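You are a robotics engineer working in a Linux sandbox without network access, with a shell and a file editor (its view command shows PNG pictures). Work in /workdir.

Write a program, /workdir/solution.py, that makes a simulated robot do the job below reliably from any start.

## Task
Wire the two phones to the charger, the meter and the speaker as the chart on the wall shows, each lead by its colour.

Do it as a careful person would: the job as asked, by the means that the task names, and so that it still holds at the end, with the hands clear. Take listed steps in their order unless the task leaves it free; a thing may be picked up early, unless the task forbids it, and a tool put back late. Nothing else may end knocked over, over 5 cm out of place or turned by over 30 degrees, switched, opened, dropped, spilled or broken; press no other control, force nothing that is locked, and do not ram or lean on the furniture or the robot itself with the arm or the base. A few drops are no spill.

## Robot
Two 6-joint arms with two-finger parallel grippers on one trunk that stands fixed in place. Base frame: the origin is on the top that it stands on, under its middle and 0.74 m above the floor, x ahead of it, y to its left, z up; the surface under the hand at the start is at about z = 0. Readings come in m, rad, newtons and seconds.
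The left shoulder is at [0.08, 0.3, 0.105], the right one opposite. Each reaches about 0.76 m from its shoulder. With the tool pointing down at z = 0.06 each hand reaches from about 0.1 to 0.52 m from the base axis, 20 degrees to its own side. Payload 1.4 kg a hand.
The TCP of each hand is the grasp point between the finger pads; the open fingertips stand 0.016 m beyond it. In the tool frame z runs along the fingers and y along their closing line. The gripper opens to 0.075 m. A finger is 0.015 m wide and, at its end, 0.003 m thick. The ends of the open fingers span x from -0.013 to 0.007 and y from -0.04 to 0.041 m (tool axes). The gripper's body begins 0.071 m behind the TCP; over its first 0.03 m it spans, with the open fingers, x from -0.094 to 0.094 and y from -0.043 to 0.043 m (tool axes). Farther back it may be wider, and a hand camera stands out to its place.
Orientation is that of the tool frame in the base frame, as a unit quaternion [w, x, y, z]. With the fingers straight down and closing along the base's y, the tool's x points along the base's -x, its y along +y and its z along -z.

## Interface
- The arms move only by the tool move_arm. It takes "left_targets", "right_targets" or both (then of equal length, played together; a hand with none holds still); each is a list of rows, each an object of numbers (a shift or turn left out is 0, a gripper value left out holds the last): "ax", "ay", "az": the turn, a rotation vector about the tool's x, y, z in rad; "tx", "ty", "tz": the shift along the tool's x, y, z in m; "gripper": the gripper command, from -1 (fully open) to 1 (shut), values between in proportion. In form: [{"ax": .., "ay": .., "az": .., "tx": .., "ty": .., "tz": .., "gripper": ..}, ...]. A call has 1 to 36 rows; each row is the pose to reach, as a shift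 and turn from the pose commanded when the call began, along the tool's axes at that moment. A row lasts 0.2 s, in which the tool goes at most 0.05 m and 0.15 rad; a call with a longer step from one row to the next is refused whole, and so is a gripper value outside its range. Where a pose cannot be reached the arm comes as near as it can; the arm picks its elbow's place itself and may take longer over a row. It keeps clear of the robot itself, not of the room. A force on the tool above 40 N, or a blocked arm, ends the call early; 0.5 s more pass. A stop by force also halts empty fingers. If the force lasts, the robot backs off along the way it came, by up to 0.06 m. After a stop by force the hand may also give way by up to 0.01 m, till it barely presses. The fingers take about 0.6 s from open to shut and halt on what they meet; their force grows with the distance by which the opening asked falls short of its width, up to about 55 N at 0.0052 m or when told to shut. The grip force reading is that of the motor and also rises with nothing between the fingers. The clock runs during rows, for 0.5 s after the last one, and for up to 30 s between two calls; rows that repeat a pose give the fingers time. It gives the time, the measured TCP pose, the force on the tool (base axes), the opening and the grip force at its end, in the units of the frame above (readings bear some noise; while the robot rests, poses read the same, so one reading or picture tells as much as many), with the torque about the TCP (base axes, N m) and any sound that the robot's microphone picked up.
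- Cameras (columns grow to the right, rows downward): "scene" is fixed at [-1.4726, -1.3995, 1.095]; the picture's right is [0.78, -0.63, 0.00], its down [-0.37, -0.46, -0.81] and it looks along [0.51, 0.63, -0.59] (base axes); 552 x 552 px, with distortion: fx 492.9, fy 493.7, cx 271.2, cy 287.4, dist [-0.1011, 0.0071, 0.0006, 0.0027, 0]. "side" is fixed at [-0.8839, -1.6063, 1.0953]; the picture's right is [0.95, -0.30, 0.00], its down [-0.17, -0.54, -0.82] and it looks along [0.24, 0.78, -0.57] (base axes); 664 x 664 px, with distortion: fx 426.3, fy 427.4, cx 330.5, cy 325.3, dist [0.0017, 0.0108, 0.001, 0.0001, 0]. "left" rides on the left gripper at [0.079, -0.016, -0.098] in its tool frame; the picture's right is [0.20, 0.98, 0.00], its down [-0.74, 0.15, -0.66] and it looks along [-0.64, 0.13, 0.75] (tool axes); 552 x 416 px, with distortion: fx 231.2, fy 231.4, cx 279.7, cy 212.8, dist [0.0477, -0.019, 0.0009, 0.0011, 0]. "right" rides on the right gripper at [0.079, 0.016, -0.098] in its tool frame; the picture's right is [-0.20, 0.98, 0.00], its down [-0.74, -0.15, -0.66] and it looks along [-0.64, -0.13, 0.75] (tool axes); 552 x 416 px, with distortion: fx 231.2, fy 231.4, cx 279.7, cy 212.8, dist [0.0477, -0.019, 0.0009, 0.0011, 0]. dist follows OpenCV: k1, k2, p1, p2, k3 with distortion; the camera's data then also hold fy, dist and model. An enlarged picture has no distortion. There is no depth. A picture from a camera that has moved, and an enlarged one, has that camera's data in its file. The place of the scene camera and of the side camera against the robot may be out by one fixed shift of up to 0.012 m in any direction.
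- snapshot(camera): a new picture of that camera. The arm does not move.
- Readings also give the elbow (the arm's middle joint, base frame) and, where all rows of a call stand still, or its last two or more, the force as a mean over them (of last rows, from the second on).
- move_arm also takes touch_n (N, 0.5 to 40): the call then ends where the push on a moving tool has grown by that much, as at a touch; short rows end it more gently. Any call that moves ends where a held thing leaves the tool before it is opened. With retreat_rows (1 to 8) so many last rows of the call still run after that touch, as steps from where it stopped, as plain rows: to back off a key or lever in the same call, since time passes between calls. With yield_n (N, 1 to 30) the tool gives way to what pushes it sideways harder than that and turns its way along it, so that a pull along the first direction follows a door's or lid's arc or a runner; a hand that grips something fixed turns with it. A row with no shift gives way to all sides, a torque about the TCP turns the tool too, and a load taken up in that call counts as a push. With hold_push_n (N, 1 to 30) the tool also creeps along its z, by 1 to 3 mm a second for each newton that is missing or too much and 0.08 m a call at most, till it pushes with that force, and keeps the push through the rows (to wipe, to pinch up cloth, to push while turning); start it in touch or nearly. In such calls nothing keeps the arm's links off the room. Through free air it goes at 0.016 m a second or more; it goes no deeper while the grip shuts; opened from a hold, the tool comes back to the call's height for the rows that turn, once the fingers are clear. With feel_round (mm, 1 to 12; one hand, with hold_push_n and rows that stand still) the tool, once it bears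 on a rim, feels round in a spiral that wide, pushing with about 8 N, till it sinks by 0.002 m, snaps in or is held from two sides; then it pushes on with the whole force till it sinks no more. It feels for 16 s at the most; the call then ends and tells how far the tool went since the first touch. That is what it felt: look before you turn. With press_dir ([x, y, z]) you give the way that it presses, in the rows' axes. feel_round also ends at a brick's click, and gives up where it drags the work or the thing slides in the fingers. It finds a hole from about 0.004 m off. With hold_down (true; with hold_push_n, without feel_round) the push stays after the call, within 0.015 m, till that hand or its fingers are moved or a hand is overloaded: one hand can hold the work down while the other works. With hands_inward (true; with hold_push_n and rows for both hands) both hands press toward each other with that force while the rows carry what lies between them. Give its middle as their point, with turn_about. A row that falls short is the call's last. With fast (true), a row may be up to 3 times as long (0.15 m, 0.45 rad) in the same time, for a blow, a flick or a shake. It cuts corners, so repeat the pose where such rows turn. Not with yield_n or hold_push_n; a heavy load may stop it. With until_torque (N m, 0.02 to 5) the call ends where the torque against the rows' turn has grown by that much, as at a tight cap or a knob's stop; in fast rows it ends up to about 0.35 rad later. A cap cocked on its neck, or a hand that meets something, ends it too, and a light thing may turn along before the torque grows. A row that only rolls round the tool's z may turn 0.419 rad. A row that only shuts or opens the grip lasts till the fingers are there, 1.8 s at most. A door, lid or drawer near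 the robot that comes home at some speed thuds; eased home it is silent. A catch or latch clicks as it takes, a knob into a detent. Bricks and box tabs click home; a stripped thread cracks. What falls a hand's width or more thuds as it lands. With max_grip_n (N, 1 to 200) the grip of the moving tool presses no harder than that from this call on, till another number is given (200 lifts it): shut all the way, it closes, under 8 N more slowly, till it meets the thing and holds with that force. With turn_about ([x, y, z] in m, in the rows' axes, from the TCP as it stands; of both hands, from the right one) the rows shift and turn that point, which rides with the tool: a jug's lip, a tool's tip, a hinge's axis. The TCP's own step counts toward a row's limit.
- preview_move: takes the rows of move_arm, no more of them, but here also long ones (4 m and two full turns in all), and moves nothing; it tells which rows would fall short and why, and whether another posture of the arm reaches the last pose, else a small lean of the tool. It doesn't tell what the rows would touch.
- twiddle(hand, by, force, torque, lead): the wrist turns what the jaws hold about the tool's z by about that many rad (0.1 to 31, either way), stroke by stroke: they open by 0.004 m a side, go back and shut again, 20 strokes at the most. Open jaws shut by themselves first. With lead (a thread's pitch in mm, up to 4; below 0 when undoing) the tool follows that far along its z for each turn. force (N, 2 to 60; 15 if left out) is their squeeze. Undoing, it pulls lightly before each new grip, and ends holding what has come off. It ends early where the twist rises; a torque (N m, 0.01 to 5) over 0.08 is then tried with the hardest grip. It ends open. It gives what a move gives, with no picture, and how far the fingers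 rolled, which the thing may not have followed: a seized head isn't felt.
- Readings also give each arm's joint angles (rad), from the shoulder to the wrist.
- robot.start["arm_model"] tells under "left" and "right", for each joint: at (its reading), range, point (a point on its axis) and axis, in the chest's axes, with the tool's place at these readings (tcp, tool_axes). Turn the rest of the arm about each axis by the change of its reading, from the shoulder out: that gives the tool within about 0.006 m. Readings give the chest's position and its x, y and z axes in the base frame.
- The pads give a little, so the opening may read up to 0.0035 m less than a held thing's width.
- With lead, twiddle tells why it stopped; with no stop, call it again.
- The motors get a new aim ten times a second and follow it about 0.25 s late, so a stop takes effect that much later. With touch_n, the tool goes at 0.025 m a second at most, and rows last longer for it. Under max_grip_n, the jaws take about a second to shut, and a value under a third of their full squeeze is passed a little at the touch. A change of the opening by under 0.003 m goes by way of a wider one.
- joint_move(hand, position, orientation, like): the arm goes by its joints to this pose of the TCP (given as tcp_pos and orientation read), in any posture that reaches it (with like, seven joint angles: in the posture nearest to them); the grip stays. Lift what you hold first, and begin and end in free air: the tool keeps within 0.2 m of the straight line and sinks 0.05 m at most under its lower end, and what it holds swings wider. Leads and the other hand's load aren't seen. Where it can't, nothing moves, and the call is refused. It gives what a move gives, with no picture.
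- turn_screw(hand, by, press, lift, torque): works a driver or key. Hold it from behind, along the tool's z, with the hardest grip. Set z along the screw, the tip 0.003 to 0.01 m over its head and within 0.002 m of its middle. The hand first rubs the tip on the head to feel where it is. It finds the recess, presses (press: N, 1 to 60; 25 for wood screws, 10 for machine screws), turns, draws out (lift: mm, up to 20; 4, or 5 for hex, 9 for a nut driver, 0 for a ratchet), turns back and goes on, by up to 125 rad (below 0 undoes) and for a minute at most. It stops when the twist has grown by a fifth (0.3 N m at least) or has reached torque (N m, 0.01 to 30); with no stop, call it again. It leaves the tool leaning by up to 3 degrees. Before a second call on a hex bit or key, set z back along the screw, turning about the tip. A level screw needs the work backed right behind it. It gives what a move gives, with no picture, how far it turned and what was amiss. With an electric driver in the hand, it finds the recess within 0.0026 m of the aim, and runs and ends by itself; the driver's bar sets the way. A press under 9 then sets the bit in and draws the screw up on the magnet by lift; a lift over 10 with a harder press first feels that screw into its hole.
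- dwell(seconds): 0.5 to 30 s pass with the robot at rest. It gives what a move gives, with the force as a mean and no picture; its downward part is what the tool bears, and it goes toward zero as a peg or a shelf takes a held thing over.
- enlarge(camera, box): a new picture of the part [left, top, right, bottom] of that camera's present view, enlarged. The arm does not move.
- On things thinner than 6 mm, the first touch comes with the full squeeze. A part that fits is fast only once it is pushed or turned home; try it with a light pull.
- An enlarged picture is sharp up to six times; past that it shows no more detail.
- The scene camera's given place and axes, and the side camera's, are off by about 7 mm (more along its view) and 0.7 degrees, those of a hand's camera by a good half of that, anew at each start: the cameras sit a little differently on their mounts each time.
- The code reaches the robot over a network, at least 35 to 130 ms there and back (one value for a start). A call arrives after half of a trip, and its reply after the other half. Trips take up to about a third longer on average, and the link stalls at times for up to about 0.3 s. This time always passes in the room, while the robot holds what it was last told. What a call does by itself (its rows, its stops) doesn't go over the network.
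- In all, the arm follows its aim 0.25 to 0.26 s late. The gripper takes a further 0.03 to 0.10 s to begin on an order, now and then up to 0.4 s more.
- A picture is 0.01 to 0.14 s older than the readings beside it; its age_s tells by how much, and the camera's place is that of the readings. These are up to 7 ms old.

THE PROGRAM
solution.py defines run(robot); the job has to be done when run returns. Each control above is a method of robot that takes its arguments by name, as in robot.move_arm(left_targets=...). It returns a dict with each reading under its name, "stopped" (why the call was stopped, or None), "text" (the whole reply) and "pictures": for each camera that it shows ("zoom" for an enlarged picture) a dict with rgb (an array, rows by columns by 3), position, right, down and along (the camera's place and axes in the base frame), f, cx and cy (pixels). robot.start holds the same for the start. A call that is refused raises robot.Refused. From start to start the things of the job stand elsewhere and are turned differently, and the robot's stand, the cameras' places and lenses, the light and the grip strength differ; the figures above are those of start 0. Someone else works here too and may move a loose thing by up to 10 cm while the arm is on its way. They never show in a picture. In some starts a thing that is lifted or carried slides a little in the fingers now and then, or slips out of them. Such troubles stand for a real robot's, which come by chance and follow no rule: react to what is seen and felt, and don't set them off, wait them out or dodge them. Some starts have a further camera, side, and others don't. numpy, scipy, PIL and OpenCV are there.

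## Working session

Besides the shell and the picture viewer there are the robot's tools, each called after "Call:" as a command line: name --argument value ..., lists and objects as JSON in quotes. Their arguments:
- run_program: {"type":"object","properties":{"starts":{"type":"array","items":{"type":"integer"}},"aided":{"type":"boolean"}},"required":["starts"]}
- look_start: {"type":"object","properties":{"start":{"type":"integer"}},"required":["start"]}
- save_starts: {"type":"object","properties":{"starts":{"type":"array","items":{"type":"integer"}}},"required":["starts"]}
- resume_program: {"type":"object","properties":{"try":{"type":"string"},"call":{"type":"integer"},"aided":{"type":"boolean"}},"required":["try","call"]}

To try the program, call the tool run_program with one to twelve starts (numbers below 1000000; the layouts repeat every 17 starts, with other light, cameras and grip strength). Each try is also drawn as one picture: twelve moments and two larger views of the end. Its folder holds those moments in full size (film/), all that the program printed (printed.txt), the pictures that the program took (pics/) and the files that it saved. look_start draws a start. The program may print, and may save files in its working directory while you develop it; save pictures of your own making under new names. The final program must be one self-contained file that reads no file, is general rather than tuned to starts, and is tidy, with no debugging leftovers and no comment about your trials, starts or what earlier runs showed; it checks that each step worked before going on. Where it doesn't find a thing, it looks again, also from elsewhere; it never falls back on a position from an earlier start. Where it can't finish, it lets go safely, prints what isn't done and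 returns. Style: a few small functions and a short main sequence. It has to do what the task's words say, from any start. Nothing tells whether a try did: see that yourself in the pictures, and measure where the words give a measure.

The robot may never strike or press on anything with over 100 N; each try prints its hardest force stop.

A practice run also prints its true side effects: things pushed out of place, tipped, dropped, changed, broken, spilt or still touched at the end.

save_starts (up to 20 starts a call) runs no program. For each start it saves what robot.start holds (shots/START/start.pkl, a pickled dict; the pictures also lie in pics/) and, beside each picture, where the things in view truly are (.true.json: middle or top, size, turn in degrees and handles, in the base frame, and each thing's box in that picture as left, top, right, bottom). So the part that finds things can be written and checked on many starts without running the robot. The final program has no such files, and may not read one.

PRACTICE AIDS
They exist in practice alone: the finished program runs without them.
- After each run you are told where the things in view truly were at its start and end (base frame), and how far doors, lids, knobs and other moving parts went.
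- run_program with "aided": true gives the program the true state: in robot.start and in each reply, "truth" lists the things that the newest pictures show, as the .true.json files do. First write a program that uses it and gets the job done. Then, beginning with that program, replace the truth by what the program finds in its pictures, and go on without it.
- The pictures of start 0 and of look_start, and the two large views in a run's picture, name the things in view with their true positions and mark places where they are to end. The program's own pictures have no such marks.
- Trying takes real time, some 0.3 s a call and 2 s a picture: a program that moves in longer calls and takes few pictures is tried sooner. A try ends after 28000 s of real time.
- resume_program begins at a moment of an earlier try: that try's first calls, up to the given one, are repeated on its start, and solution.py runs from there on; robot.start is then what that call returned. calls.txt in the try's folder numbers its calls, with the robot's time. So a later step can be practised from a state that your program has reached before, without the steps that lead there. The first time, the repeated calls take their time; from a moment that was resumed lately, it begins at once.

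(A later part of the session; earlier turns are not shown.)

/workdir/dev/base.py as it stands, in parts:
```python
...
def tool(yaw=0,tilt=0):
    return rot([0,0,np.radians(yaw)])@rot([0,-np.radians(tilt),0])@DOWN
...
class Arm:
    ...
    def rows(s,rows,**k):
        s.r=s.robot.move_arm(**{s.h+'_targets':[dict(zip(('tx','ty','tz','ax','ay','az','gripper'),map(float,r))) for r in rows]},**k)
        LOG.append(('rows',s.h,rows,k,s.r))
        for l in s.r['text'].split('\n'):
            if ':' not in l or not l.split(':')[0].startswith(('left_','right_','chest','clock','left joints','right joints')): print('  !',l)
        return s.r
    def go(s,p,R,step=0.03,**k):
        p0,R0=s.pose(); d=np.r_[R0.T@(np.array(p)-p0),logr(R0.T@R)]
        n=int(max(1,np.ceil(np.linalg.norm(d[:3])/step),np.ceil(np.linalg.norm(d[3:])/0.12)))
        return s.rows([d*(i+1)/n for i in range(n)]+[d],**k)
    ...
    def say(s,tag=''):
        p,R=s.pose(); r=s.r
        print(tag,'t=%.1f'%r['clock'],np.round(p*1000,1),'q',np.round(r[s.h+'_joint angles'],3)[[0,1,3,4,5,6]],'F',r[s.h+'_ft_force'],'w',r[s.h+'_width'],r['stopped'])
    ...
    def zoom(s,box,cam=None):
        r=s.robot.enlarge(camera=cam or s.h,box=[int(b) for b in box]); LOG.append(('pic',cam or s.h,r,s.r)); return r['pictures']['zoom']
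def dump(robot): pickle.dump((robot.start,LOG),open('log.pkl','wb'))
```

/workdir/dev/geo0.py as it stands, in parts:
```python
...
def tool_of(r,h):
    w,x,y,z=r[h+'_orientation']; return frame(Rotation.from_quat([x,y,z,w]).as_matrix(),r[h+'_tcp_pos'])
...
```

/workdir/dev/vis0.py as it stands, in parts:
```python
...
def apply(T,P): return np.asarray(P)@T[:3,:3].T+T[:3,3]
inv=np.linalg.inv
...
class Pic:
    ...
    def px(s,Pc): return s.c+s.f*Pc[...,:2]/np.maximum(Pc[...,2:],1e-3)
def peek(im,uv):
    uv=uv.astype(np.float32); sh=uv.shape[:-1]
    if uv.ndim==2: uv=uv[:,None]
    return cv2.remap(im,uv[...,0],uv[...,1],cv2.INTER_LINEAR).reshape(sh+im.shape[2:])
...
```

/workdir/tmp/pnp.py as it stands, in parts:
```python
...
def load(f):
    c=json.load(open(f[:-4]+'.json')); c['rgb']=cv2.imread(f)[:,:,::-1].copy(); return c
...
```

```bash
cd /workdir && cat dev/vis0.py dev/geo0.py tmp/kin.py
```

```text
import numpy as np, cv2
from scipy.spatial.transform import Rotation
def rot(v): return Rotation.from_rotvec(v).as_matrix()
def unrot(R): return Rotation.from_matrix(R).as_rotvec()
def unit(v): return v/(np.linalg.norm(v,axis=-1,keepdims=True)+1e-12)
def dot(a,b): return (a*b).sum(-1)
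def frame(R=np.eye(3),p=(0,0,0)):
    T=np.eye(4); T[:3,:3]=R; T[:3,3]=p; return T
def apply(T,P): return np.asarray(P)@T[:3,:3].T+T[:3,3]
inv=np.linalg.inv
# name: hue middle, hue half-width, saturation low, high
TINTS={'red':(4,9,.6,1.1),'orange':(20.5,6,.7,1.1),'yellow':(41,12,.68,1.1),'wood':(30,8,.44,.72),
 'green':(100,38,.2,.48),'pink':(355,18,.22,.52),'purple':(285,30,.35,.8),'blue':(218,16,.42,1.),'grey':(0,200,-.1,.3),'any':(0,200,-1,2)}
NAMES=list(TINTS); TT=np.array([TINTS[n] for n in NAMES],np.float32)
def likeness(hsv,k):
    h,w,lo,hi=np.moveaxis(TT[k],-1,0)
    d=np.abs((hsv[...,0]-h+180)%360-180)
    return np.clip((w-d)/6+.5,0,1)*np.clip(np.minimum(hsv[...,1]-lo,hi-hsv[...,1])/.1+.5,0,1)
class Pic:
    def __init__(s,c):
        s.rgb=c['rgb'].astype(np.float32)/255
        s.T=frame(Rotation.from_matrix(np.array([c['right'],c['down'],c['along']]).T).as_matrix(),c['position'])
        s.f=c['f']; s.c=np.array([c['cx'],c['cy']]); 
        if 'dist' in c:
            K=np.array([[c['f'],0,c['cx']],[0,c['fy'],c['cy']],[0,0,1]]); K2=K.copy(); K2[1,1]=c['f']
            s.rgb=cv2.undistort(s.rgb,K,np.array(c['dist'],float),None,K2)
        s.soft=cv2.GaussianBlur(s.rgb,(0,0),.7); s.hsv=cv2.cvtColor(s.soft,cv2.COLOR_RGB2HSV)
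        s.free=np.ones(s.rgb.shape[:2],np.float32)
    def px(s,Pc): return s.c+s.f*Pc[...,:2]/np.maximum(Pc[...,2:],1e-3)
def peek(im,uv):
    uv=uv.astype(np.float32); sh=uv.shape[:-1]
    if uv.ndim==2: uv=uv[:,None]
    return cv2.remap(im,uv[...,0],uv[...,1],cv2.INTER_LINEAR).reshape(sh+im.shape[2:])
# an outline sample: P(3) n1(3) n2(3) r inside outside weight tag
def box(lo,hi,r,inside,outside='any',w=1,step=.003,keep=lambda n:True,tag=0):
    lo=np.array(lo)+r; hi=np.array(hi)-r; E=np.eye(3); out=[]
    for a in range(3):
        b,c=(a+1)%3,(a+2)%3
        k=int(round((hi[a]-lo[a])/step))
        for sb in(-1,1):
            for sc in(-1,1):
                if not keep(sb*E[b]+sc*E[c]): continue
                for t in (np.arange(k)+.5)/max(k,1):
                    P=np.where(sb*E[b]+sc*E[c]+E[a]>0,hi,lo); P[a]=lo[a]+t*(hi[a]-lo[a])
                    out.append([*P,*(sb*E[b]),*(sc*E[c]),r,NAMES.index(inside),NAMES.index(outside),w,tag])
    return np.array(out).reshape(-1,14)
def mark(corners,normal,inside,outside,k,w=1,tag=0):
    C=np.array(corners); n=np.array(normal,float); out=[]
    for A,B in zip(C,np.roll(C,-1,0)):
        o=unit(np.cross(B-A,n)); o*=np.sign(o@(A-C.mean(0)))
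        for t in (np.arange(k)+1)/(k+1):
            out.append([*(A+t*(B-A)),*n,*unit(-n+.01*o),0,NAMES.index(inside),NAMES.index(outside),w,tag])
    return np.array(out)
def hidden(P,eye,solids):
    d=(eye-P)[:,None]; d=np.where(np.abs(d)<1e-9,1e-9,d)
    a=(solids[:,0]-P[:,None])/d; b=(solids[:,1]-P[:,None])/d
    return (np.maximum(np.minimum(a,b).max(2),.005)<np.minimum(np.maximum(a,b).min(2),1)).any(1)
def outline(M,X,solids=None):
    """X: model -> camera. points and outward normals in the camera frame"""
    eye=inv(X)[:3,3]; P,n1,n2=M[:,:3],M[:,3:6],M[:,6:9]
    v=unit(P-eye); m=unit(np.cross(np.cross(n1,n2),v)); m*=np.sign(dot(m,n1+n2))[:,None]
    P=P+M[:,9:10]*m; ok=dot(n1,v)*dot(n2,v)<0
    if solids is not None: ok&=~hidden(P+m*.0005,eye,solids)
    return apply(X,P),m@X[:3,:3].T,ok
def search(pic,M,P,m,reach):
    uv=pic.px(P); n=unit(m[:,:2]); L=int(np.clip(reach*pic.f/np.median(P[:,2]),2,40))+3
    s=np.arange(-L,L+1.); line=uv[:,None]+s[:,None]*n[:,None]
    t=n[:,None,::-1]*[1,-1]
    col=(peek(pic.soft,line)+peek(pic.soft,line+1.5*t)+peek(pic.soft,line-1.5*t))/3
    hsv=cv2.cvtColor(col,cv2.COLOR_RGB2HSV)
    a=likeness(hsv,M[:,10:11].astype(int)); b=likeness(hsv,M[:,11:12].astype(int))
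    d=col[:,2:]-col[:,:-2]; g=np.linalg.norm(d,axis=2)
    dark=M[:,13]>=100
    g[dark]=np.maximum(d[dark].sum(2),0)/1.7
    own=(M[:,10]<NAMES.index('grey'))[:,None]
    gate=a[:,:-6]*b[:,6:]*np.where(own,1-.9*a[:,6:],1)
    free=peek(pic.free,line)
    gg=g[:,2:-2]; sc=gg*gate*(gg>=g[:,1:-3])*(gg>=g[:,3:-1])*(free[:,:-6]*free[:,6:]>.99)
    sc=np.sqrt(sc/(col[:,3:-3].max(2)+.1))
    j=np.argsort(-sc,1)[:,:3]; i=np.arange(len(j))[:,None]; y0,y1,y2=g[i,j+1],g[i,j+2],g[i,j+3]
    off=s[3:-3][j]+np.clip(.5*(y0-y2)/(y0-2*y1+y2-1e-9),-.5,.5)
    return off,np.clip(sc[i,j]/.2-.7,0,1.5)
def fit(M,T0,sigma,pics,reaches,solids=None,pivot=None,T=None,tries=48):
    """T: model -> base. sigma: prior on shift and turn (model axes) about pivot"""
    T=T0.copy() if T is None else T.copy(); pivot=np.zeros(3) if pivot is None else pivot
    rng=np.random.default_rng(0); L=np.diag(1/np.array(sigma)**2)
    for reach in reaches:
        parts=[]; found=[]
        for pic in pics:
            X=inv(pic.T)@T; P,m,ok=outline(M,X,solids)
            ok&=(P[:,2]>.03)&(peek(pic.free,pic.px(P))>.99)
            if ok.sum()<3: continue
            P,m=P[ok],m[ok]; off,w=search(pic,M[ok],P,m,reach); mm=m@X[:3,:3]; scale=pic.f/P[:,2]
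            J=np.c_[mm,np.cross(M[ok,:3]-pivot,mm)]*(scale/np.linalg.norm(m[:,:2],axis=1))[:,None]
            parts.append((off,w,J,scale,M[ok,12])); found.append([pic,np.nonzero(ok)[0],pic.px(P),unit(m[:,:2])])
        off,w,J,scale,worth=map(np.concatenate,zip(*parts))
        D=inv(T0)@T; e0=np.r_[apply(D,pivot)-pivot,unrot(D[:3,:3])]
        Js=J/(reach*scale[:,None]); n=tries if reach>.001 else 1
        d=rng.multivariate_normal(np.zeros(6),inv(L+Js.T@Js*24/len(J)),n); d[0]=0
        for part in (.4,.3,.2,.15,.1,.1,.07,.07):
            sg=np.maximum(.6,reach*scale*part)
            e=off-(d@J.T)[...,None]; k=w/(1+(e/sg[:,None])**2/2)**2; tot=k.sum(2)+.3
            ww=k/tot[...,None]*(worth*.3/sg**2)[:,None]
            H=(J.T*ww.sum(2)[:,None])@J+L
            d+=np.linalg.solve(H,((ww*e).sum(2)@J-(d+e0)@L)[...,None])[...,0]
        best=np.argmax(np.log(tot)@worth*.3-.5*dot((d+e0)@L,d+e0))
        R=rot(d[best,3:]); T=T@frame(R,d[best,:3]+pivot-R@pivot)
    j=k[best].argmax(1); i=np.arange(len(j)); a=0; res=[]
    for f in found:
        q=slice(a,a+len(f[1])); a+=len(f[1]); f[2]=f[2]+off[i,j][q,None]*f[3]; f[3]=np.minimum(1,w[i,j][q]); res.append(e[best][i,j][q])
    return T,found,res,inv(H[best])
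def draw(pic,M,T,found=None,solids=None,s=2):
    im=cv2.resize((pic.rgb**.8*255*(.6+.4*pic.free[...,None])).astype(np.uint8)[:,:,::-1],None,fx=s,fy=s,interpolation=cv2.INTER_CUBIC)
    P,m,ok=outline(M,inv(pic.T)@T,solids)
    def pt(u): return tuple(int(v) for v in np.clip((u+.5)*s*16-8,-1e6,1e6))
    for f in found or []:
        if f[0] is pic:
            for u,w in zip(f[2],f[3]):
                if w>0: cv2.circle(im,pt(u),24,(0,0,255),-1,cv2.LINE_AA,4)
    for u in pic.px(P[ok&(P[:,2]>.02)]): cv2.circle(im,pt(u),16,(255,255,0),-1,cv2.LINE_AA,4)
    return np.ascontiguousarray(np.rot90(im,2))
from vis0 import *
G=dict(sx=-.005,syl=.227,syr=-.306,sr=.001,r_spk=.003,r_ph=.003,r_chg=.003,r_met=.003,
 y0=.195,y1=.155,y2=.099,y3=.070,y4=.003,y5=-.04,y6=-.083,y7=-.145,y8=-.187,y9=-.263,
 z0=.044,z1=.044,z2=.0375,z3=.0375,z4=.044,z5=.044,z6=.044,z7=.044,z8=.044,z9=.0375,
 Bw=.003,Jw=.002,Cw=.0046,Ch=.0016,Aw=.0063,Ah=.0026,scx=.003,scy=.003,scz=.0452,scb=.003,xs=0.0,ph=.015,
 dx0=.025,dx1=.053,dy=.032)
KIND='BJJCBAACAC'
DEV=[(.175,.084,.070,.072,'grey','r_spk'),(.078,.066,.135,.015,'any','r_ph'),(-.04,.126,.09,.044,'grey','r_chg'),(-.166,.084,.06,.044,'yellow','r_met'),(-.263,.066,.135,.015,'pink','r_ph')]
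import functools
@functools.cache
def BOX(y,w,d,h,c,i): return box([0,y-w/2,.03],[d,y+w/2,.03+h],.003,c,keep=lambda n:n[2]>=0,tag=10+i,step=.004)
def model(g):
    M=[];S=[]
    M.append(box([-.005,-.305,0],[.14,.227,.03],0,'wood','green',step=.005,keep=lambda n:n[0]<0 and n[2]<=0,tag=1))
    m=M[0]; m[:,0]=g['sx']+g['sr']; m[:,9]=g['sr']; m[m[:,1]>.2269,1]=g['syl']-g['sr']; m[m[:,1]<-.3049,1]=g['syr']+g['sr']; m[m[:,2]<1e-6,2]=g.get('sz',0)+g['sr']
    S.append([[-.004,-.304,0],[.14,.226,.029]])
    for i,(y,w,d,h,c,r) in enumerate(DEV):
        if h<.02: h=g['ph']
        lo=np.array([0,y-w/2,.03]);hi=np.array([d,y+w/2,.03+h])
        if c!='any':
            b=BOX(y,w,d,max(h,.015) if h>.02 else .015,c,i).copy(); b[b[:,2]>.04,2]+=(h-.015 if h<.02 else 0)
            b[:,:3]+=(b[:,3:6]+b[:,6:9])*(.003-g[r]); b[:,9]=g[r]; M.append(b[BOX(y,w,d,h if h>.02 else .015,c,i)[:,2]>.04])
        S.append([lo+.0012,hi-.0012])
        if h<.02:
            x0,x1,yy,z=g['scx'],d-g['scb'],w/2-g['scy'],g['scz']
            M.append(mark([[x0,y-yy,z],[x0,y+yy,z],[x1,y+yy,z],[x1,y-yy,z]],[0,0,1],'grey','pink' if c=='pink' else 'any',14,tag=20+i))
    for i,k in enumerate(KIND):
        c=np.array([g['xs'],g[f'y{i}'],g[f'z{i}']])
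        if k in 'BJ':
            a=np.arange(12)*np.pi/6; M.append(mark(c+g[k+'w']/np.cos(np.pi/12)*np.c_[0*a,np.cos(a),np.sin(a)],[-1,0,0],'any','any',1,w=2,tag=100+i))
        else:
            M.append(mark(c+np.array([[0,-1,-1],[0,1,-1],[0,1,1],[0,-1,1]])*[0,g[k+'w'],g[k+'h']],[-1,0,0],'any','any',4,w=2,tag=100+i))
    return np.vstack(M),np.array(S)
def surface():
    P=[];K=[]
    def patch(x,ys,zs,c):
        for y in ys:
            for z in zs: P.append([x,y,z]);K.append(NAMES.index(c))
    ys=np.linspace(-.3,.22,30)
    patch(-.005,ys,[.003,.026],'wood'); patch(-.009,ys,[0],'green'); patch(-.02,ys,[0],'green'); patch(-.005,[.232,-.311],[.005,.01,.015],'green')
    for y,w,d,h,c,r in DEV:
        if c!='any': patch(0,y+np.linspace(-.42,.42,6)*w,.03+h*np.array([.15,.55,.92] if h>.02 else [.3,.8]),c)
        else: patch(0,y+np.linspace(-.42,.42,6)*w,[.034,.043],'grey')
    return np.array(P),np.array(K)
SP,SK=surface()
def coarse(pic,T0,sigma,pivot,n=600,its=10):
    rng=np.random.default_rng(0); mu=np.zeros(6); sigma=np.array(sigma); C=np.diag(sigma**2)
    maps=np.stack([(likeness(pic.hsv,k)-.5)*pic.free for k in range(len(NAMES))])
    H,W=pic.free.shape
    for it in range(its):
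        if it%3==0: 
            b=[6,3,1.5,1][it//3]*pic.f/250; mp=np.stack([np.pad(cv2.GaussianBlur(m,(0,0),b),1,constant_values=.05) for m in maps])
        d=rng.multivariate_normal(mu,C,n*(4 if it==0 else 1)); R=rot(d[:,3:])
        P=(SP-pivot)@R.transpose(0,2,1)+pivot+d[:,None,:3]
        uv=np.rint(pic.px(apply(inv(pic.T)@T0,P))).astype(int)
        sc=mp[SK,np.clip(uv[...,1]+1,0,H+1),np.clip(uv[...,0]+1,0,W+1)].sum(1)-.3*((d/sigma)**2).sum(1)
        e=d[np.argsort(-sc)[:n//12]]; C=.75*(e-mu).T@(e-mu)/len(e)+.25*C*.5; mu=e.mean(0)
    R=rot(mu[3:]); return T0@frame(R,mu[:3]+pivot-R@pivot),sc.max()
FINGER=np.array([[[a,y,z] for a in(xa,xb) for y in(ya,yb)] for z,xa,xb,ya,yb in [(.016,-.006,.007,0,.0023),(-.0115,-.028,.0076,.0005,.007),(-.038,-.045,.008,.002,.0175),(-.07,-.03,.01,.003,.032)]])
def fingers(pic,tool,width,margin=.001):
    X=inv(pic.T)@tool; parts=[(FINGER[k:k+2].reshape(-1,3)+[0,width/2,0])*[1,s,1] for s in(-1,1) for k in range(3)]
    parts.append(np.array([[x,y,z] for x in(-.02,.03) for y in(-.045,.045) for z in(-.066,-.09)]))
    for pts in parts:
        cv2.fillConvexPoly(pic.free,cv2.convexHull(np.rint(pic.px(apply(X,pts))).astype(np.int32)),0)
    k=int(margin*pic.f/.12)*2+1; pic.free=cv2.erode(pic.free,np.ones((k,k)))
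def mount(pic,tool,width):
    """shift (tool axes) from the read TCP to the fingers as the camera sees them"""
    X=inv(pic.T)@tool; g=pic.soft.max(2); A=[];b=[]
    dark=g<.5*(np.percentile(g,10)+np.median(g))
    for s in(-1,1):
        P=apply(X,[.007,s*(width/2+.0011),.016]); u=pic.px(P); r=int(.016*pic.f/P[2]); x,y=u.astype(int)
        n,lab=cv2.connectedComponents(dark[y-r:y+2*r,x-r:x+r].astype(np.uint8)); k=np.bincount(lab[-1][lab[-1]>0]).argmax()
        rows,cols=np.nonzero(lab==k); top=rows<=rows.min()+.0006*pic.f/P[2]
        seen=(np.array([cols[top].mean()+x-r,rows.min()+y-r-.5])-pic.c)/pic.f
        Q=np.c_[np.eye(2),-seen]; A.append(Q@X[:3,:3]); b.append(-Q@P)
    return np.linalg.lstsq(np.vstack(A),np.concatenate(b),rcond=None)[0]
def tool_of(r,h):
    w,x,y,z=r[h+'_orientation']; return frame(Rotation.from_quat([x,y,z,w]).as_matrix(),r[h+'_tcp_pos'])
def views(run,MO=None):
    import pickle
    start,log=pickle.load(open(run+'/log.pkl','rb')); out=[]; last=None
    for e in log:
        if e[0]=='pic' and e[1] in('left','right'):
            p=Pic(list(e[2]['pictures'].values())[0])
            if MO: p.T=tool_of(e[3],e[1])@frame(p=-MO[e[1]])@inv(tool_of(e[3],e[1]))@p.T
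            fingers(p,tool_of(e[3],e[1]),e[3][e[1]+'_width'])
            if last is e[3]: out[-1][2].append(p)
            else: out.append((e[1],e[3],[p]))
            last=e[3]
    return start,out
import numpy as np, pickle
from scipy.spatial.transform import Rotation as Rot
DOWN=np.diag([-1.,1,-1])
def rot(v): return Rot.from_rotvec(v).as_matrix()
def tool(yaw=0,tilt=0):
    return rot([0,0,np.radians(yaw)])@rot([0,-np.radians(tilt),0])@DOWN
class Kin:
    def __init__(s,start,hand):
        m=start['arm_model'][hand]; k=[0,1,3,4,5,6]
        c=np.array(start['chest position'])
        s.at=np.array(m['at'])[k]; s.rng=np.array(m['range'])[k]
        s.pt=np.array(m['point'])[k]+c; s.ax=np.array(m['axis'])[k]; s.ax/=np.linalg.norm(s.ax,axis=1)[:,None]
        s.p0=np.array(m['tcp'])+c; s.R0=Rot.from_matrix(np.array(m['tool_axes']).T).as_matrix()
    def fk(s,q):
        R=np.eye(3); t=np.zeros(3); A=[];P=[]
        for i in range(6):
            a=R@s.ax[i]; p=R@s.pt[i]+t; A.append(a);P.append(p)
            Q=rot(a*(q[i]-s.at[i])); R=Q@R; t=Q@(t-p)+p
        p=R@s.p0+t
        A=np.array(A);P=np.array(P)
        return p,R@s.R0,np.vstack([np.cross(A,p-P).T,A.T]),P
    def ik(s,p,R,q=None):
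        q=s.at.copy() if q is None else q.copy()
        for i in range(60):
            a,B,J,_=s.fk(q)
            e=np.r_[p-a,Rot.from_matrix(R@B.T).as_rotvec()]
            if np.linalg.norm(e)<1e-5: break
            d=np.linalg.solve(J.T@J+1e-5*np.eye(6),J.T@e); q+=d*min(1,0.4/np.abs(d).max())
        return q,np.linalg.norm(e),np.minimum(q-s.rng[:,0],s.rng[:,1]-q)
if __name__=='__main__':
    st=pickle.load(open('shots/0/start.pkl','rb'))
    K=Kin(st,'left')
    print(K.pt,K.ax,K.at,K.p0)
    for tilt,z in ((0,0.01),(0,0.045),(0,0.1),(20,0.045),(20,0.15),(20,0.25),(35,0.045),(35,.2)):
        print('tilt',tilt,'z',z)
        ys=np.arange(0.45,-0.31,-0.05)
        print('      '+' '.join('%5.2f'%y for y in ys))
        for x in (0.15,0.25,0.35,0.44):
            o=[]
            for y in ys:
                q,e,m=K.ik(np.array([x,y,z]),tool(0,tilt))
                o.append('  --- ' if e>1e-3 else '%4.1f/%d'%(m.min(),m.argmin()+1))
            print(x,''.join(o))
```

```bash
cd /workdir && cat dev/e4.py dev/t3.py dev/t4.py dev/t5.py; python3 -c "
import pickle
g=pickle.load(open('tmp/g.pkl','rb'));print(g)"; cat shots/0/pics/*left*.true.json | head -c 3000; ls shots/0 shots/0/pics
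```

```text
def run(robot):
    L=Arm(robot,'left'); Rr=Arm(robot,'right')
    T={t['name']:t for t in robot.start['truth']}
    y0=T['test speaker']['centre'][1]-0.175; x0=T['test speaker']['centre'][0]-0.035
    rng=np.random.default_rng(1)
    for A,s in ((L,1),(Rr,-1)):
        A.go([0.36,s*0.25,0.2],tool(0,40)); A.go([0.36,s*0.2,0.3],tool(0,80))
        for g in (1,0.6,0.,-1):
            A.rows([[0]*6+[g]]); A.zoom([20,30,540,416])
        A.go([0.36,s*0.2,0.2],tool(0,40))
        lo,hi=(max(0,y0-0.25),y0+0.18) if s>0 else (y0-0.25,0.0)
        for i in range(14):
            y=lo+(hi-lo)*rng.random(); 
            A.go([x0-rng.uniform(.05,.15),y,rng.uniform(.075,.14)],tool(rng.uniform(-30,30),rng.uniform(15,40))); A.zoom([90,30,470,318])
        y=y0+0.07 if s>0 else min(y0-.17,-0.02)
        A.go([x0-.05,y,.08],tool(0,22)); A.zoom([110,50,450,306])
        for ax in (1,0,2):
            for d in (1,1,1,1,-1,-1,-1,-1,-1,-1,1,1):
                v=np.zeros(3); v[ax]=d*.0015
                A.rows([np.r_[A.pose()[1].T@v,0,0,0]]*2); A.zoom([110,50,450,306])
        A.go([0.30,s*0.35,0.14],tool(0,20))
    dump(robot)
from geo0 import *
import pickle,sys
from scipy.optimize import least_squares
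from scipy.sparse import lil_matrix
MO={}
for s in (0,6):
    st,V=views(f'runs/007_start{s}'); MO[s]={}
    for h in('left','right'):
        _,r,(p,)=[v for v in V if v[0]==h][3]; MO[s][h]=mount(p,tool_of(r,h),r[h+'_width']); print(s,h,np.round(MO[s][h]*1000,1))
W=[]
for run,s in (('runs/006_start0',0),('runs/007_start0',0),('runs/007_start6',6)):
    st,V=views(run,MO[s]); T0=frame(p=[.464,0,0] if s==0 else [.414,.1,0])
    for h in('left','right'):
        vs=[v for v in V if v[0]==h]
        vs=vs[4:19] if '007' in run else [v for v in vs if len(v[2])==2 and v[2][0].f<260 and v[1][h+'_width']>.07]
        for _,r,pics in vs:
            piv=np.array(r[h+'_tcp_pos'])-T0[:3,3]
            T,sc=coarse(pics[0],T0,[.008]*3+[.05]*3,piv); W.append([run,h,r,pics,T0,piv,T])
g=dict(G); g.update(pickle.load(open('tmp/g.pkl','rb'))[0]); keys=[k for k in g if k not in('y9','xs','dx0','dx1','dy')]
for rnd,reaches in enumerate(([.008,.005,.003,.002],[.003,.002,.001],[.001])):
    M,S=model(g); F=[]
    for w in W:
        w[6],found,res,C=fit(M,w[4],[.02]*3+[.1]*3,w[3],reaches,S,w[5],w[6]); F.append(found)
    def f(x):
        gg=dict(g); gg.update(zip(keys,x[:len(keys)])); M,S=model(gg); o=[(x[:len(keys)]-[G[k] for k in keys])/.003]
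        for i,(w,found) in enumerate(zip(W,F)):
            d=x[len(keys)+6*i:][:6]; T=w[6]@frame(rot(d[3:]*5),d[:3]); o.append(d/.01)
            for pic,idx,uv,ww in found:
                P,m,_=outline(M[idx],inv(pic.T)@T); o.append(dot(uv-pic.px(P),unit(m[:,:2]))*ww)
        return np.concatenate(o)
    x0=np.r_[[g[k] for k in keys],np.zeros(6*len(W))]; sp=lil_matrix((len(f(x0)),len(x0))); sp[:,:len(keys)]=1; a=len(keys)
    for i,found in enumerate(F):
        n=6+sum(len(q[1]) for q in found); sp[a:a+n,len(keys)+6*i:len(keys)+6*i+6]=1; a+=n
    s=least_squares(f,x0,loss='cauchy',f_scale=1 if rnd<2 else .5,x_scale=.001,jac_sparsity=sp,max_nfev=12)
    g.update(zip(keys,s.x[:len(keys)]))
    for i,w in enumerate(W): d=s.x[len(keys)+6*i:][:6]; w[6]=w[6]@frame(rot(d[3:]*5),d[:3])
    print(rnd,np.median(abs(s.fun[s.fun!=0])),np.mean(abs(s.fun)>1))
print({k:round(float(g[k])*1000,2) for k in keys})
pickle.dump((g,MO),open('tmp/g.pkl','wb'))
M,S=model(g); ims=[]
for i,w in enumerate(W):
    D=inv(w[4])@w[6]; T,found,res,C=fit(M,w[4],[.02]*3+[.1]*3,w[3],[.001],S,w[5],w[6]); e=np.concatenate(res); ww=np.concatenate([q[3] for q in found])
    if np.mean((abs(e)<1)*(ww>0))<.75: print(w[0][5:],w[1],np.round((apply(D,w[5])-w[5])*1000,1),np.round(np.degrees(unrot(D[:3,:3])),1),len(e),round(np.mean((abs(e)<1)*(ww>0)),2))
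    if i in(5,4,29,52): ims.append(draw(w[3][0],M,T,found,S)[100:700])
cv2.imwrite('tmp/a.png',cv2.resize(np.vstack([np.hstack(ims[:2]),np.hstack(ims[2:])]),None,fx=.75,fy=.75,interpolation=cv2.INTER_AREA))
from geo0 import *
import pickle,sys
sys.path.insert(0,'tmp'); from kin import Kin
g,MO=pickle.load(open('tmp/g.pkl','rb')); M,S=model(g); M=M[M[:,13]!=14]; OUT={}
for run,s in (('runs/007_start0',0),('runs/007_start6',6)):
    st,V=views(run,MO[s]); T0=frame(p=[.464,0,0] if s==0 else [.414,.1,0])
    for h in('left','right'):
        vs=[v for v in V if v[0]==h][4:]; o=[]; Tl=None
        for i,(_,r,pics) in enumerate(vs):
            piv=np.array(r[h+'_tcp_pos'])-T0[:3,3]; best=None
            for k in range(3):
                if Tl is None or k==1: T,sc=coarse(pics[0],T0,[.008]*3+[.05]*3,piv)
                else: T=Tl
                T,found,res,C=fit(M,T0,[.02]*3+[.1]*3,pics,[.008,.005,.003,.002,.001],S,piv,T)
                e=np.concatenate(res); ww=np.concatenate([q[3] for q in found]); q=np.mean((abs(e)<1)*(ww>0))
                if best is None or q>best[0]: best=(q,T)
                if q>.75: break
            q,T=best
            if q>.7: Tl=T
            o.append((r,T0@inv(T)@tool_of(r,h),q))
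        OUT[s,h]=(st['arm_model'],st['chest position'],o)
pickle.dump(OUT,open('tmp/poses.pkl','wb'))
from geo0 import *
import pickle,sys
from scipy.optimize import least_squares
sys.path.insert(0,'tmp'); from kin import Kin
np.set_printoptions(suppress=True,linewidth=200,precision=2)
OUT=pickle.load(open('tmp/poses.pkl','rb'))
for (s,h),(am,c,o) in OUT.items():
    K=Kin({'arm_model':am,'chest position':c},h); print('==',s,h,[round(float(x[2]),2) for x in o[:15]])
    D=[x for x in o[:15] if x[2]>.6]
    def res(x,use):
        out=[]
        for r,Tt,q in D:
            qq=np.array(r[h+'_joint angles'])[[0,1,3,4,5,6]]; p,R,J,P=K.fk(qq); T=tool_of(r,h)
            tau=-(np.cross(K.fk(qq)[2][3:].T,(p+R@[0,0,-.1])-P))[:,2]
            dq=x[:6]+use*x[12:18]*tau; p2,R2,_,_=K.fk(qq+dq)
            E=frame(R2,p2)@inv(frame(R,p))@T@frame(rot(x[9:12]),x[6:9])
            out.append(np.r_[(Tt[:3,3]-E[:3,3])*1000,np.degrees(unrot(Tt[:3,:3]@E[:3,:3].T))*3])
        return np.r_[np.ravel(out),x/([.05]*6+[.003]*3+[.01]*3+[.2]*6)*.5]
    for use in (0,1):
        z=least_squares(res,np.zeros(18),args=(use,),loss='soft_l1',x_scale=.01); e=z.fun[:-18].reshape(-1,6)/[1,1,1,3,3,3]
        print('dq',np.degrees(z.x[:6]),'m',z.x[6:9]*1000,np.degrees(z.x[9:12]),'k',z.x[12:]*57,'rms',e.std(0))
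    if (s,h) in((0,'left'),(6,'right')):
      r0,T0,_=o[14]
      for r,T,q in o[15:]:
        print((np.array(r[h+'_tcp_pos'])-r0[h+'_tcp_pos'])*1000,np.round((T[:3,3]-T0[:3,3])*1000,1),np.degrees(unrot(T[:3,:3]@T0[:3,:3].T)),((np.array(r[h+'_joint angles'])-r0[h+'_joint angles'])[[0,1,3,4,5,6]]*1000).round().astype(int))
({'sx': np.float64(-0.003438666259570624), 'syl': np.float64(0.22778439061650818), 'syr': np.float64(-0.30740437278228583), 'sr': np.float64(0.00034449716055708264), 'r_spk': np.float64(0.0028231464016980185), 'r_ph': np.float64(0.0037956874100631252), 'r_chg': np.float64(0.003400504925755191), 'r_met': np.float64(0.0036943182535486277), 'y0': np.float64(0.19509953971135813), 'y1': np.float64(0.1550000911987682), 'y2': np.float64(0.09692880394783453), 'y3': np.float64(0.0699551547029981), 'y4': np.float64(0.0019573299996062366), 'y5': np.float64(-0.040082247266671416), 'y6': np.float64(-0.08206482068138132), 'y7': np.float64(-0.14608267827178958), 'y8': np.float64(-0.1861642179795831), 'y9': -0.263, 'z0': np.float64(0.045138376512232604), 'z1': np.float64(0.045127423672942035), 'z2': np.float64(0.03660928155840063), 'z3': np.float64(0.03661522679103078), 'z4': np.float64(0.044905782714128116), 'z5': np.float64(0.04489449444848701), 'z6': np.float64(0.04489155925808804), 'z7': np.float64(0.044892795080426956), 'z8': np.float64(0.04487755616589119), 'z9': np.float64(0.03653743368675909), 'Bw': np.float64(0.0026820793317881104), 'Jw': np.float64(0.001995510041688591), 'Cw': np.float64(0.004853608330670392), 'Ch': np.float64(0.0017963461995076264), 'Aw': np.float64(0.006368283328336586), 'Ah': np.float64(0.0024603578839614147), 'scx': np.float64(0.0039145564207327035), 'scy': np.float64(0.00410454015478926), 'scz': np.float64(0.04485351249068987), 'scb':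 np.float64(0.0030130044055462963), 'xs': 0.0, 'ph': np.float64(0.014988727902226157), 'dx0': 0.025, 'dx1': 0.053, 'dy': 0.032}, {0: {'left': array([-0.0021913 , -0.00097537, -0.00116612]), 'right': array([ 0.00271773, -0.00065487, -0.00876014])}, 6: {'left': array([ 6.76401171e-06, -2.35275609e-03, -2.40408367e-04]), 'right': array([ 0.00471941, -0.00571109, -0.00753691])}})
{"time_s": 0.0, "things": [{"name": "black lead", "centre": [0.278, 0.228, 0.002], "corners": [[0.211, 0.227, 0.002], [0.352, 0.184, 0.005], [0.364, 0.237, 0.005], [0.22, 0.26, 0.002]], "top_z": 0.005, "box": [130, -6, 239, 76]}, {"name": "black plug", "centre": [0.386, 0.232, 0.005], "size": [0.01, 0.01, 0.049], "yaw": -102.0, "tilt": 90, "foot_top_z": [0.0, 0.01], "box": [196, 73, 216, 134]}, {"name": "black plug", "centre": [0.374, 0.179, 0.005], "size": [0.01, 0.01, 0.049], "yaw": -102.0, "tilt": 90, "foot_top_z": [0.0, 0.01], "box": [122, 35, 143, 107]}, {"name": "orange lead", "centre": [0.263, 0.038, 0.002], "corners": [[0.2, 0.041, 0.002], [0.221, -0.006, 0.002], [0.349, 0.041, 0.004], [0.331, 0.092, 0.005]], "top_z": 0.005}, {"name": "orange plug", "centre": [0.35, 0.099, 0.005], "size": [0.016, 0.009, 0.044], "yaw": -70.0, "tilt": 90, "foot_top_z": [0.0, 0.009], "box": [-6, -3, 30, 46]}, {"name": "red lead", "centre": [0.308, -0.079, 0.003], "corners": [[0.245, -0.078, 0.005], [0.258, -0.121, 0.003], [0.394, -0.076, 0.006], [0.377, -0.025, 0.006]], "top_z": 0.006}, {"name": "red plug", "centre": [0.413, -0.07, 0.006], "size": [0.011, 0.011, 0.045], "yaw": -72.0, "tilt": 90, "foot_top_z": [0.0, 0.011]}, {"name": "purple lead", "centre": [0.187, -0.07, 0.002], "corners": [[0.128, -0.049, 0.002], [0.132, -0.097, 0.002], [0.271, -0.092, 0.004], [0.268, -0.038, 0.005]], "top_z": 0.005}, {"name":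 "blue lead", "centre": [0.271, -0.258, 0.002], "corners": [[0.211, -0.271, 0.002], [0.347, -0.299, 0.005], [0.357, -0.246, 0.004], [0.223, -0.222, 0.002]], "top_z": 0.005}, {"name": "blue plug", "centre": [0.375, -0.25, 0.004], "size": [0.013, 0.008, 0.042], "yaw": -101.0, "tilt": 90, "foot_top_z": [0.0, 0.008]}, {"name": "blue plug", "centre": [0.367, -0.303, 0.005], "size": [0.016, 0.009, 0.044], "yaw": -101.0, "tilt": 90, "foot_top_z": [0.0, 0.009]}, {"name": "pink phone", "centre": [0.531, -0.263, 0.038], "size": [0.066, 0.135, 0.015], "yaw": -90.0, "tilt": 0, "foot_top_z": [0.03, 0.045]}, {"name": "test speaker", "centre": [0.499, 0.175, 0.066], "size": [0.084, 0.07, 0.072], "yaw": -90.0, "tilt": 0, "foot_top_z": [0.03, 0.102], "box": [16, 184, 181, 299]}, {"name": "red swivel cap", "centre": [0.308, -0.38, 0.007], "size": [0.015, 0.015, 0.013], "yaw": -90.0, "tilt": 0, "foot_top_z": [0.0, 0.013]}, {"name": "charge meter", "centre": [0.494, -0.166, 0.052], "size": [0.084, 0.06, 0.044], "yaw": -90.0, "tilt": 0, "foot_top_z": [0.03, 0.074]}, {"name": "guide disc", "centre": [0.46, -0.435, 0.009], "size": [0.11, 0.11, 0.018], "yaw": -90.0, "tilt": 0, "foot_top_z": [0.0, 0.018]}]}shots/0:
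pics
start.pkl

shots/0/pics:
000_left.json
000_left.png
000_left.true.json
000_right.json
000_right.png
000_right.true.json
000_scene.json
000_scene.png
000_scene.true.json
000_side.json
000_side.png
000_side.true.json
```

View /workdir/start0/pics/000_scene.png

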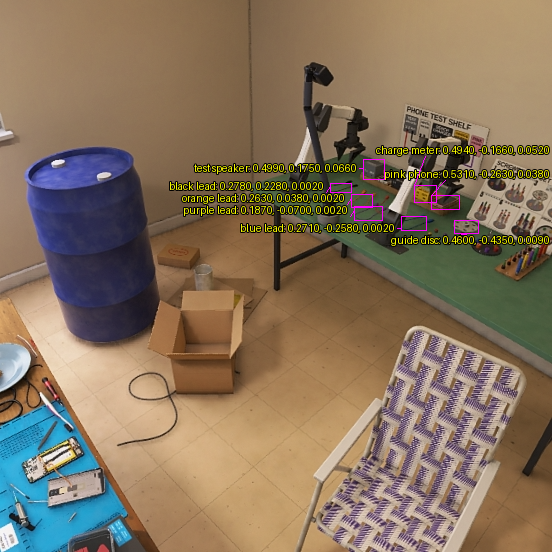

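```bash
cd /workdir && cat tmp/mm.py; ls runs/006_start0/pics | head -80; python3 tmp/mm.py tmp/m0.png 3 460 runs/006_start0/pics/016* runs/006_start0/pics/018*.png runs/006_start0/pics/022*.png runs/006_start0/pics/025*.png runs/006_start0/pics/045*.png
```

```text
import sys,cv2,numpy as np,json,os
# usage: mm.py out cols cell files...   (hand pictures are turned upright)
out=sys.argv[1]; cols=int(sys.argv[2]); cell=int(sys.argv[3]); fs=sys.argv[4:]
ims=[]
for f in fs:
    im=cv2.imread(f)
    j=f[:-4]+'.json'
    if os.path.exists(j):
        c=json.load(open(j))
        if 'down' in c and c['down'][2]>0: im=np.rot90(im,2)
    s=cell/max(im.shape[:2])
    im=cv2.resize(im,None,fx=s,fy=s,interpolation=cv2.INTER_AREA if s<1 else cv2.INTER_CUBIC)
    im=np.ascontiguousarray(im)
    p=f.split('/')
    cv2.putText(im,(p[1][:3]+' ' if p[0]=='runs' else '')+p[-1][:-4],(4,14),0,0.45,(0,255,255),1)
    ims.append(im)
rows=[]
for i in range(0,len(ims),cols):
    g=ims[i:i+cols]; h=max(x.shape[0] for x in g)
    r=np.zeros((h,cell*cols,3),np.uint8)
    for k,x in enumerate(g): r[:x.shape[0],k*cell:k*cell+x.shape[1]]=x
    rows.append(r)
cv2.imwrite(out,np.vstack(rows))
000_left.json
000_left.png
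000_right.json
000_right.png
000_scene.json
000_scene.png
000_side.json
000_side.png
004_zoom.json
004_zoom.png
005_zoom.json
005_zoom.png
008_zoom.json
008_zoom.png
009_zoom.json
009_zoom.png
011_zoom.json
011_zoom.png
012_zoom.json
012_zoom.png
016_zoom.json
016_zoom.png
018_zoom.json
018_zoom.png
022_zoom.json
022_zoom.png
025_zoom.json
025_zoom.png
031_zoom.json
031_zoom.png
032_zoom.json
032_zoom.png
035_zoom.json
035_zoom.png
036_zoom.json
036_zoom.png
038_zoom.json
038_zoom.png
039_zoom.json
039_zoom.png
044_right.json
044_right.png
045_zoom.json
045_zoom.pngTraceback (most recent call last):
  File "/workdir/tmp/mm.py", line 11, in <module>
    s=cell/max(im.shape[:2])
               ^^^^^^^^
AttributeError: 'NoneType' object has no attribute 'shape'
```

```bash
cd /workdir && python3 tmp/mm.py tmp/m0.png 3 460 runs/006_start0/pics/0{16,18,22,25,45,31}_zoom.png; cat dev/e3.py
```

```text
def run(robot):
    L=Arm(robot,'left'); Rr=Arm(robot,'right')
    Rr.go([0.32,-0.35,0.12],tool(0,20))
    L.go([0.36,0.25,0.1],tool(0,30))
    for y in (0.185,0.088,-0.005):
        L.go([0.425,y,0.058],tool(0,35)); L.say(); L.zoom([20,60,540,400]); L.zoom([200,150,380,285])
    L.go([0.36,0.0,0.10],tool(0,20))
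    # plugs from above and from the side
    for p in ([0.396,-0.019],[0.374,0.179]):
        L.go([p[0]-0.01,p[1],0.045],tool(0,0)); L.zoom([240,110,380,215])
        L.go([p[0]-0.01,p[1]+0.01,0.035],tool(-80,30)); L.zoom([230,130,380,242])
        L.go([p[0]-0.01,p[1],0.08],tool(0,10))
    L.go([0.30,0.35,0.12],tool(0,20))
    Rr.go([0.36,-0.2,0.10],tool(0,30))
    for y in (-0.07,-0.176,-0.273):
        Rr.go([0.425,y,0.058],tool(0,35)); Rr.say(); Rr.zoom([20,60,540,400]); Rr.zoom([180,150,360,285])
    Rr.go([0.36,-0.30,0.06],tool(-11,20))
    Rr.go([0.362,-0.302,0.04],tool(-11,20)); Rr.rows([[0]*6+[0.1]]); Rr.snap(); Rr.zoom([170,110,330,230])
    dump(robot)
```

View /workdir/tmp/m0.png

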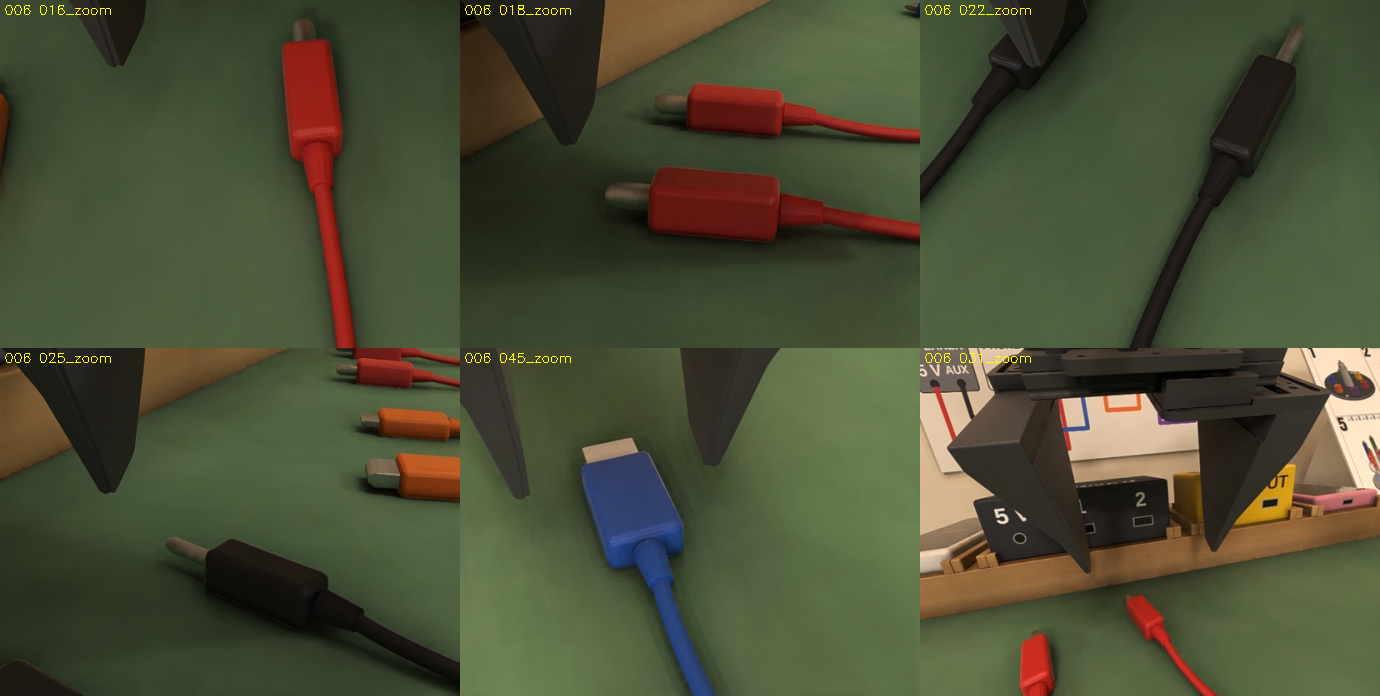

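```bash
cd /workdir && cat > dev/e5.py <<'EOF'
def run(robot):
    import os
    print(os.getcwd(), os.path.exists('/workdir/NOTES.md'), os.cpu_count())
    L=Arm(robot,'left'); Rr=Arm(robot,'right')
    L.go([0.33,0.25,0.15],tool(0,20)); L.go([0.30,0.12,0.15],tool(0,20))
    Rr.go([0.33,-0.25,0.2],tool(0,30)); Rr.go([0.30,-0.1,0.17],tool(60,55)); Rr.say(); L.say()
    Rr.zoom([20,30,540,416])
    L.rows([[0]*6+[.7]]); Rr.zoom([170,150,400,320])
    Rr.go([0.30,-0.05,0.17],tool(80,50)); Rr.say()
    Rr.zoom([20,30,540,416]); Rr.zoom([170,150,400,320])
    Rr.go([0.33,-0.25,0.2],tool(0,30))
    L.go([0.33,0.2,0.3],tool(0,80)); L.zoom([150,30,410,225]);L.rows([[0]*6+[-1]]); L.zoom([150,30,410,225])
    dump(robot)
EOF
cat dev/base.py dev/e5.py > solution.py
```

```text
(no output)
```

Call:
run_program --starts '[0]' --aided true

```text
start 0: the program ran to its end; ended at 18 s after 15 calls; force stops 0; side effects: none; picture: runs/008_start0/film.png
truly, at the start (base frame, m): black lead middle [0.278, 0.228, 0.002]; black plug middle [0.386, 0.232, 0.005], turned -102.0 degrees; black plug middle [0.374, 0.179, 0.005], turned -102.0 degrees; orange lead middle [0.263, 0.038, 0.002]; orange plug middle [0.35, 0.099, 0.005], turned -70.0 degrees; red lead middle [0.308, -0.079, 0.003]; red plug middle [0.413, -0.07, 0.006], turned -72.0 degrees; purple lead middle [0.187, -0.07, 0.002]; blue lead middle [0.271, -0.258, 0.002]; blue plug middle [0.375, -0.25, 0.004], turned -101.0 degrees; blue plug middle [0.367, -0.303, 0.005], turned -101.0 degrees; pink phone middle [0.531, -0.263, 0.038], turned -90.0 degrees; test speaker middle [0.499, 0.175, 0.066], turned -90.0 degrees; red swivel cap middle [0.308, -0.38, 0.007], turned -90.0 degrees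; charge meter middle [0.494, -0.166, 0.052], turned -90.0 degrees; guide disc middle [0.46, -0.435, 0.009], turned -90.0 degrees
truly, at the end (base frame, m): black lead middle [0.278, 0.228, 0.002]; black plug middle [0.386, 0.232, 0.005], turned -102.0 degrees; black plug middle [0.374, 0.179, 0.005], turned -102.0 degrees; orange lead middle [0.263, 0.038, 0.002]; orange plug middle [0.35, 0.099, 0.005], turned -70.0 degrees; red lead middle [0.308, -0.079, 0.003]; red plug middle [0.396, -0.019, 0.006], turned -72.0 degrees; red plug middle [0.413, -0.07, 0.006], turned -72.0 degrees; purple lead middle [0.187, -0.07, 0.002]; blue lead middle [0.271, -0.258, 0.002]; blue plug middle [0.375, -0.25, 0.004], turned -101.0 degrees; blue plug middle [0.367, -0.303, 0.005], turned -101.0 degrees; red swivel cap middle [0.308, -0.38, 0.007], turned -90.0 degrees; charge meter middle [0.494, -0.166, 0.052], turned -90.0 degrees; pink phone middle [0.531, -0.263, 0.038], turned -90.0 degrees; purple swivel cap middle [0.308, -0.428, 0.007], turned -90.0 degrees
/workdir/runs/008_start0 True 2
 t=7.9 [300.4 -99.8 171.3] q [ 0.517 -0.466  2.248  0.464  1.148 -0.323] F [-0.5, -0.2, 0.6] w 0.0749 None
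 t=3.4 [297.1 120.7 149.4] q [ 0.679 -0.026  1.745  1.143  1.785  0.649] F [0.9, 0.1, 0.2] w 0.0748 None
 t=10.7 [299.8 -49.9 168.1] q [ 0.6   -0.19   1.995  0.641  0.99  -0.581] F [-1.0, -0.4, -1.0] w 0.0749 None
```

```bash
cd /workdir && python3 tmp/mm.py tmp/m0.png 3 460 runs/008_start0/pics/*_zoom.png
```

```text
(no output)
```

View /workdir/tmp/m0.png

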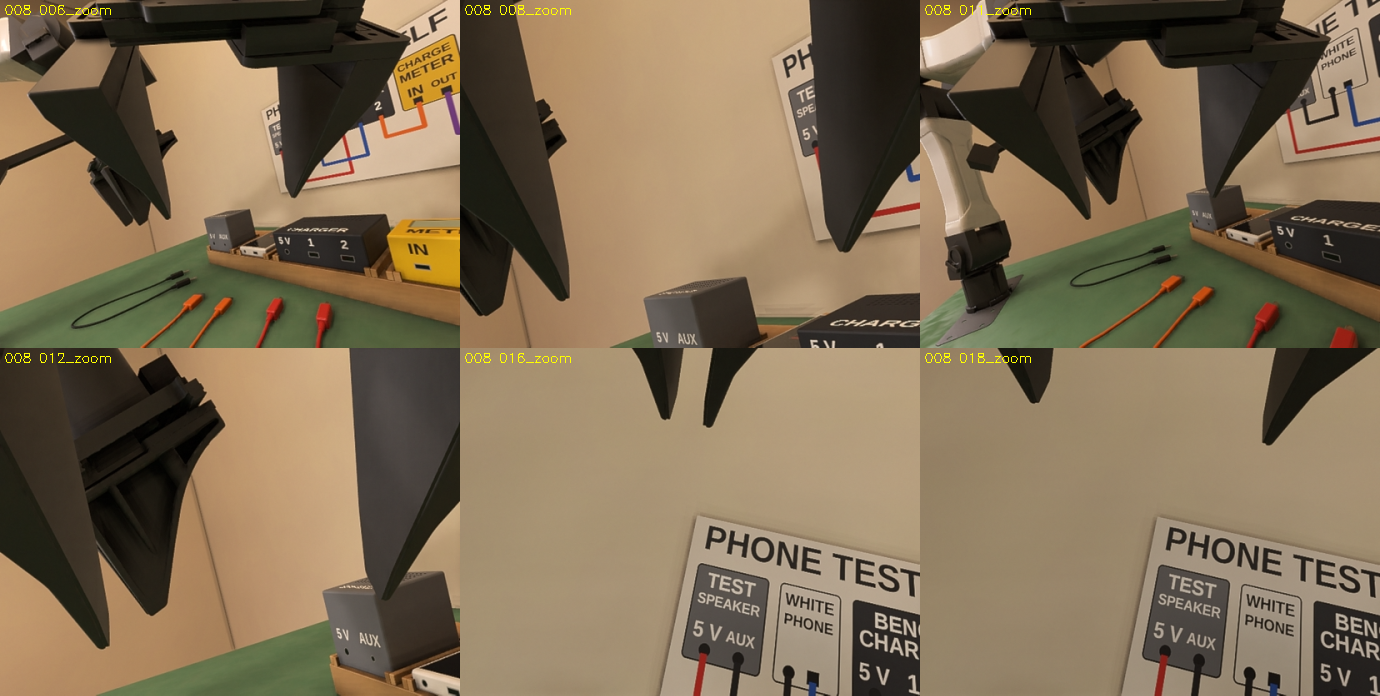

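```bash
cd /workdir && cat > tmp/side.py <<'EOF'
import sys; sys.path.insert(0,'dev')
from geo0 import *
import pickle
start,log=pickle.load(open('runs/008_start0/log.pkl','rb'))
pics=[e for e in log if e[0]=='pic']
e=pics[3]; p=Pic(e[2]['pictures']['zoom']); T=tool_of(e[3],'left')
s=6
xs=np.arange(-70,70,1/s)/1000; zs=np.arange(-100,40,1/s)/1000
X,Z=np.meshgrid(xs,zs); P=np.stack([X,0*X-.006,Z],-1)
im=peek(p.rgb,p.px(apply(inv(p.T)@T,P)))**.55
im=(im*255).astype(np.uint8)[:,:,::-1].copy()
for v in range(-70,70,10): cv2.line(im,((v+70)*s,0),((v+70)*s,840),(255,255,0) if v else (0,0,255),1); cv2.putText(im,str(v),((v+70)*s,12),0,.4,(0,255,255))
for v in range(-100,40,10): cv2.line(im,(0,(v+100)*s),(840,(v+100)*s),(255,255,0) if v else (0,0,255),1); cv2.putText(im,str(v),(0,(v+100)*s),0,.4,(0,255,255))
cv2.imwrite('tmp/a.png',im)
EOF
python3 tmp/side.py
```

```text
(no output)
```

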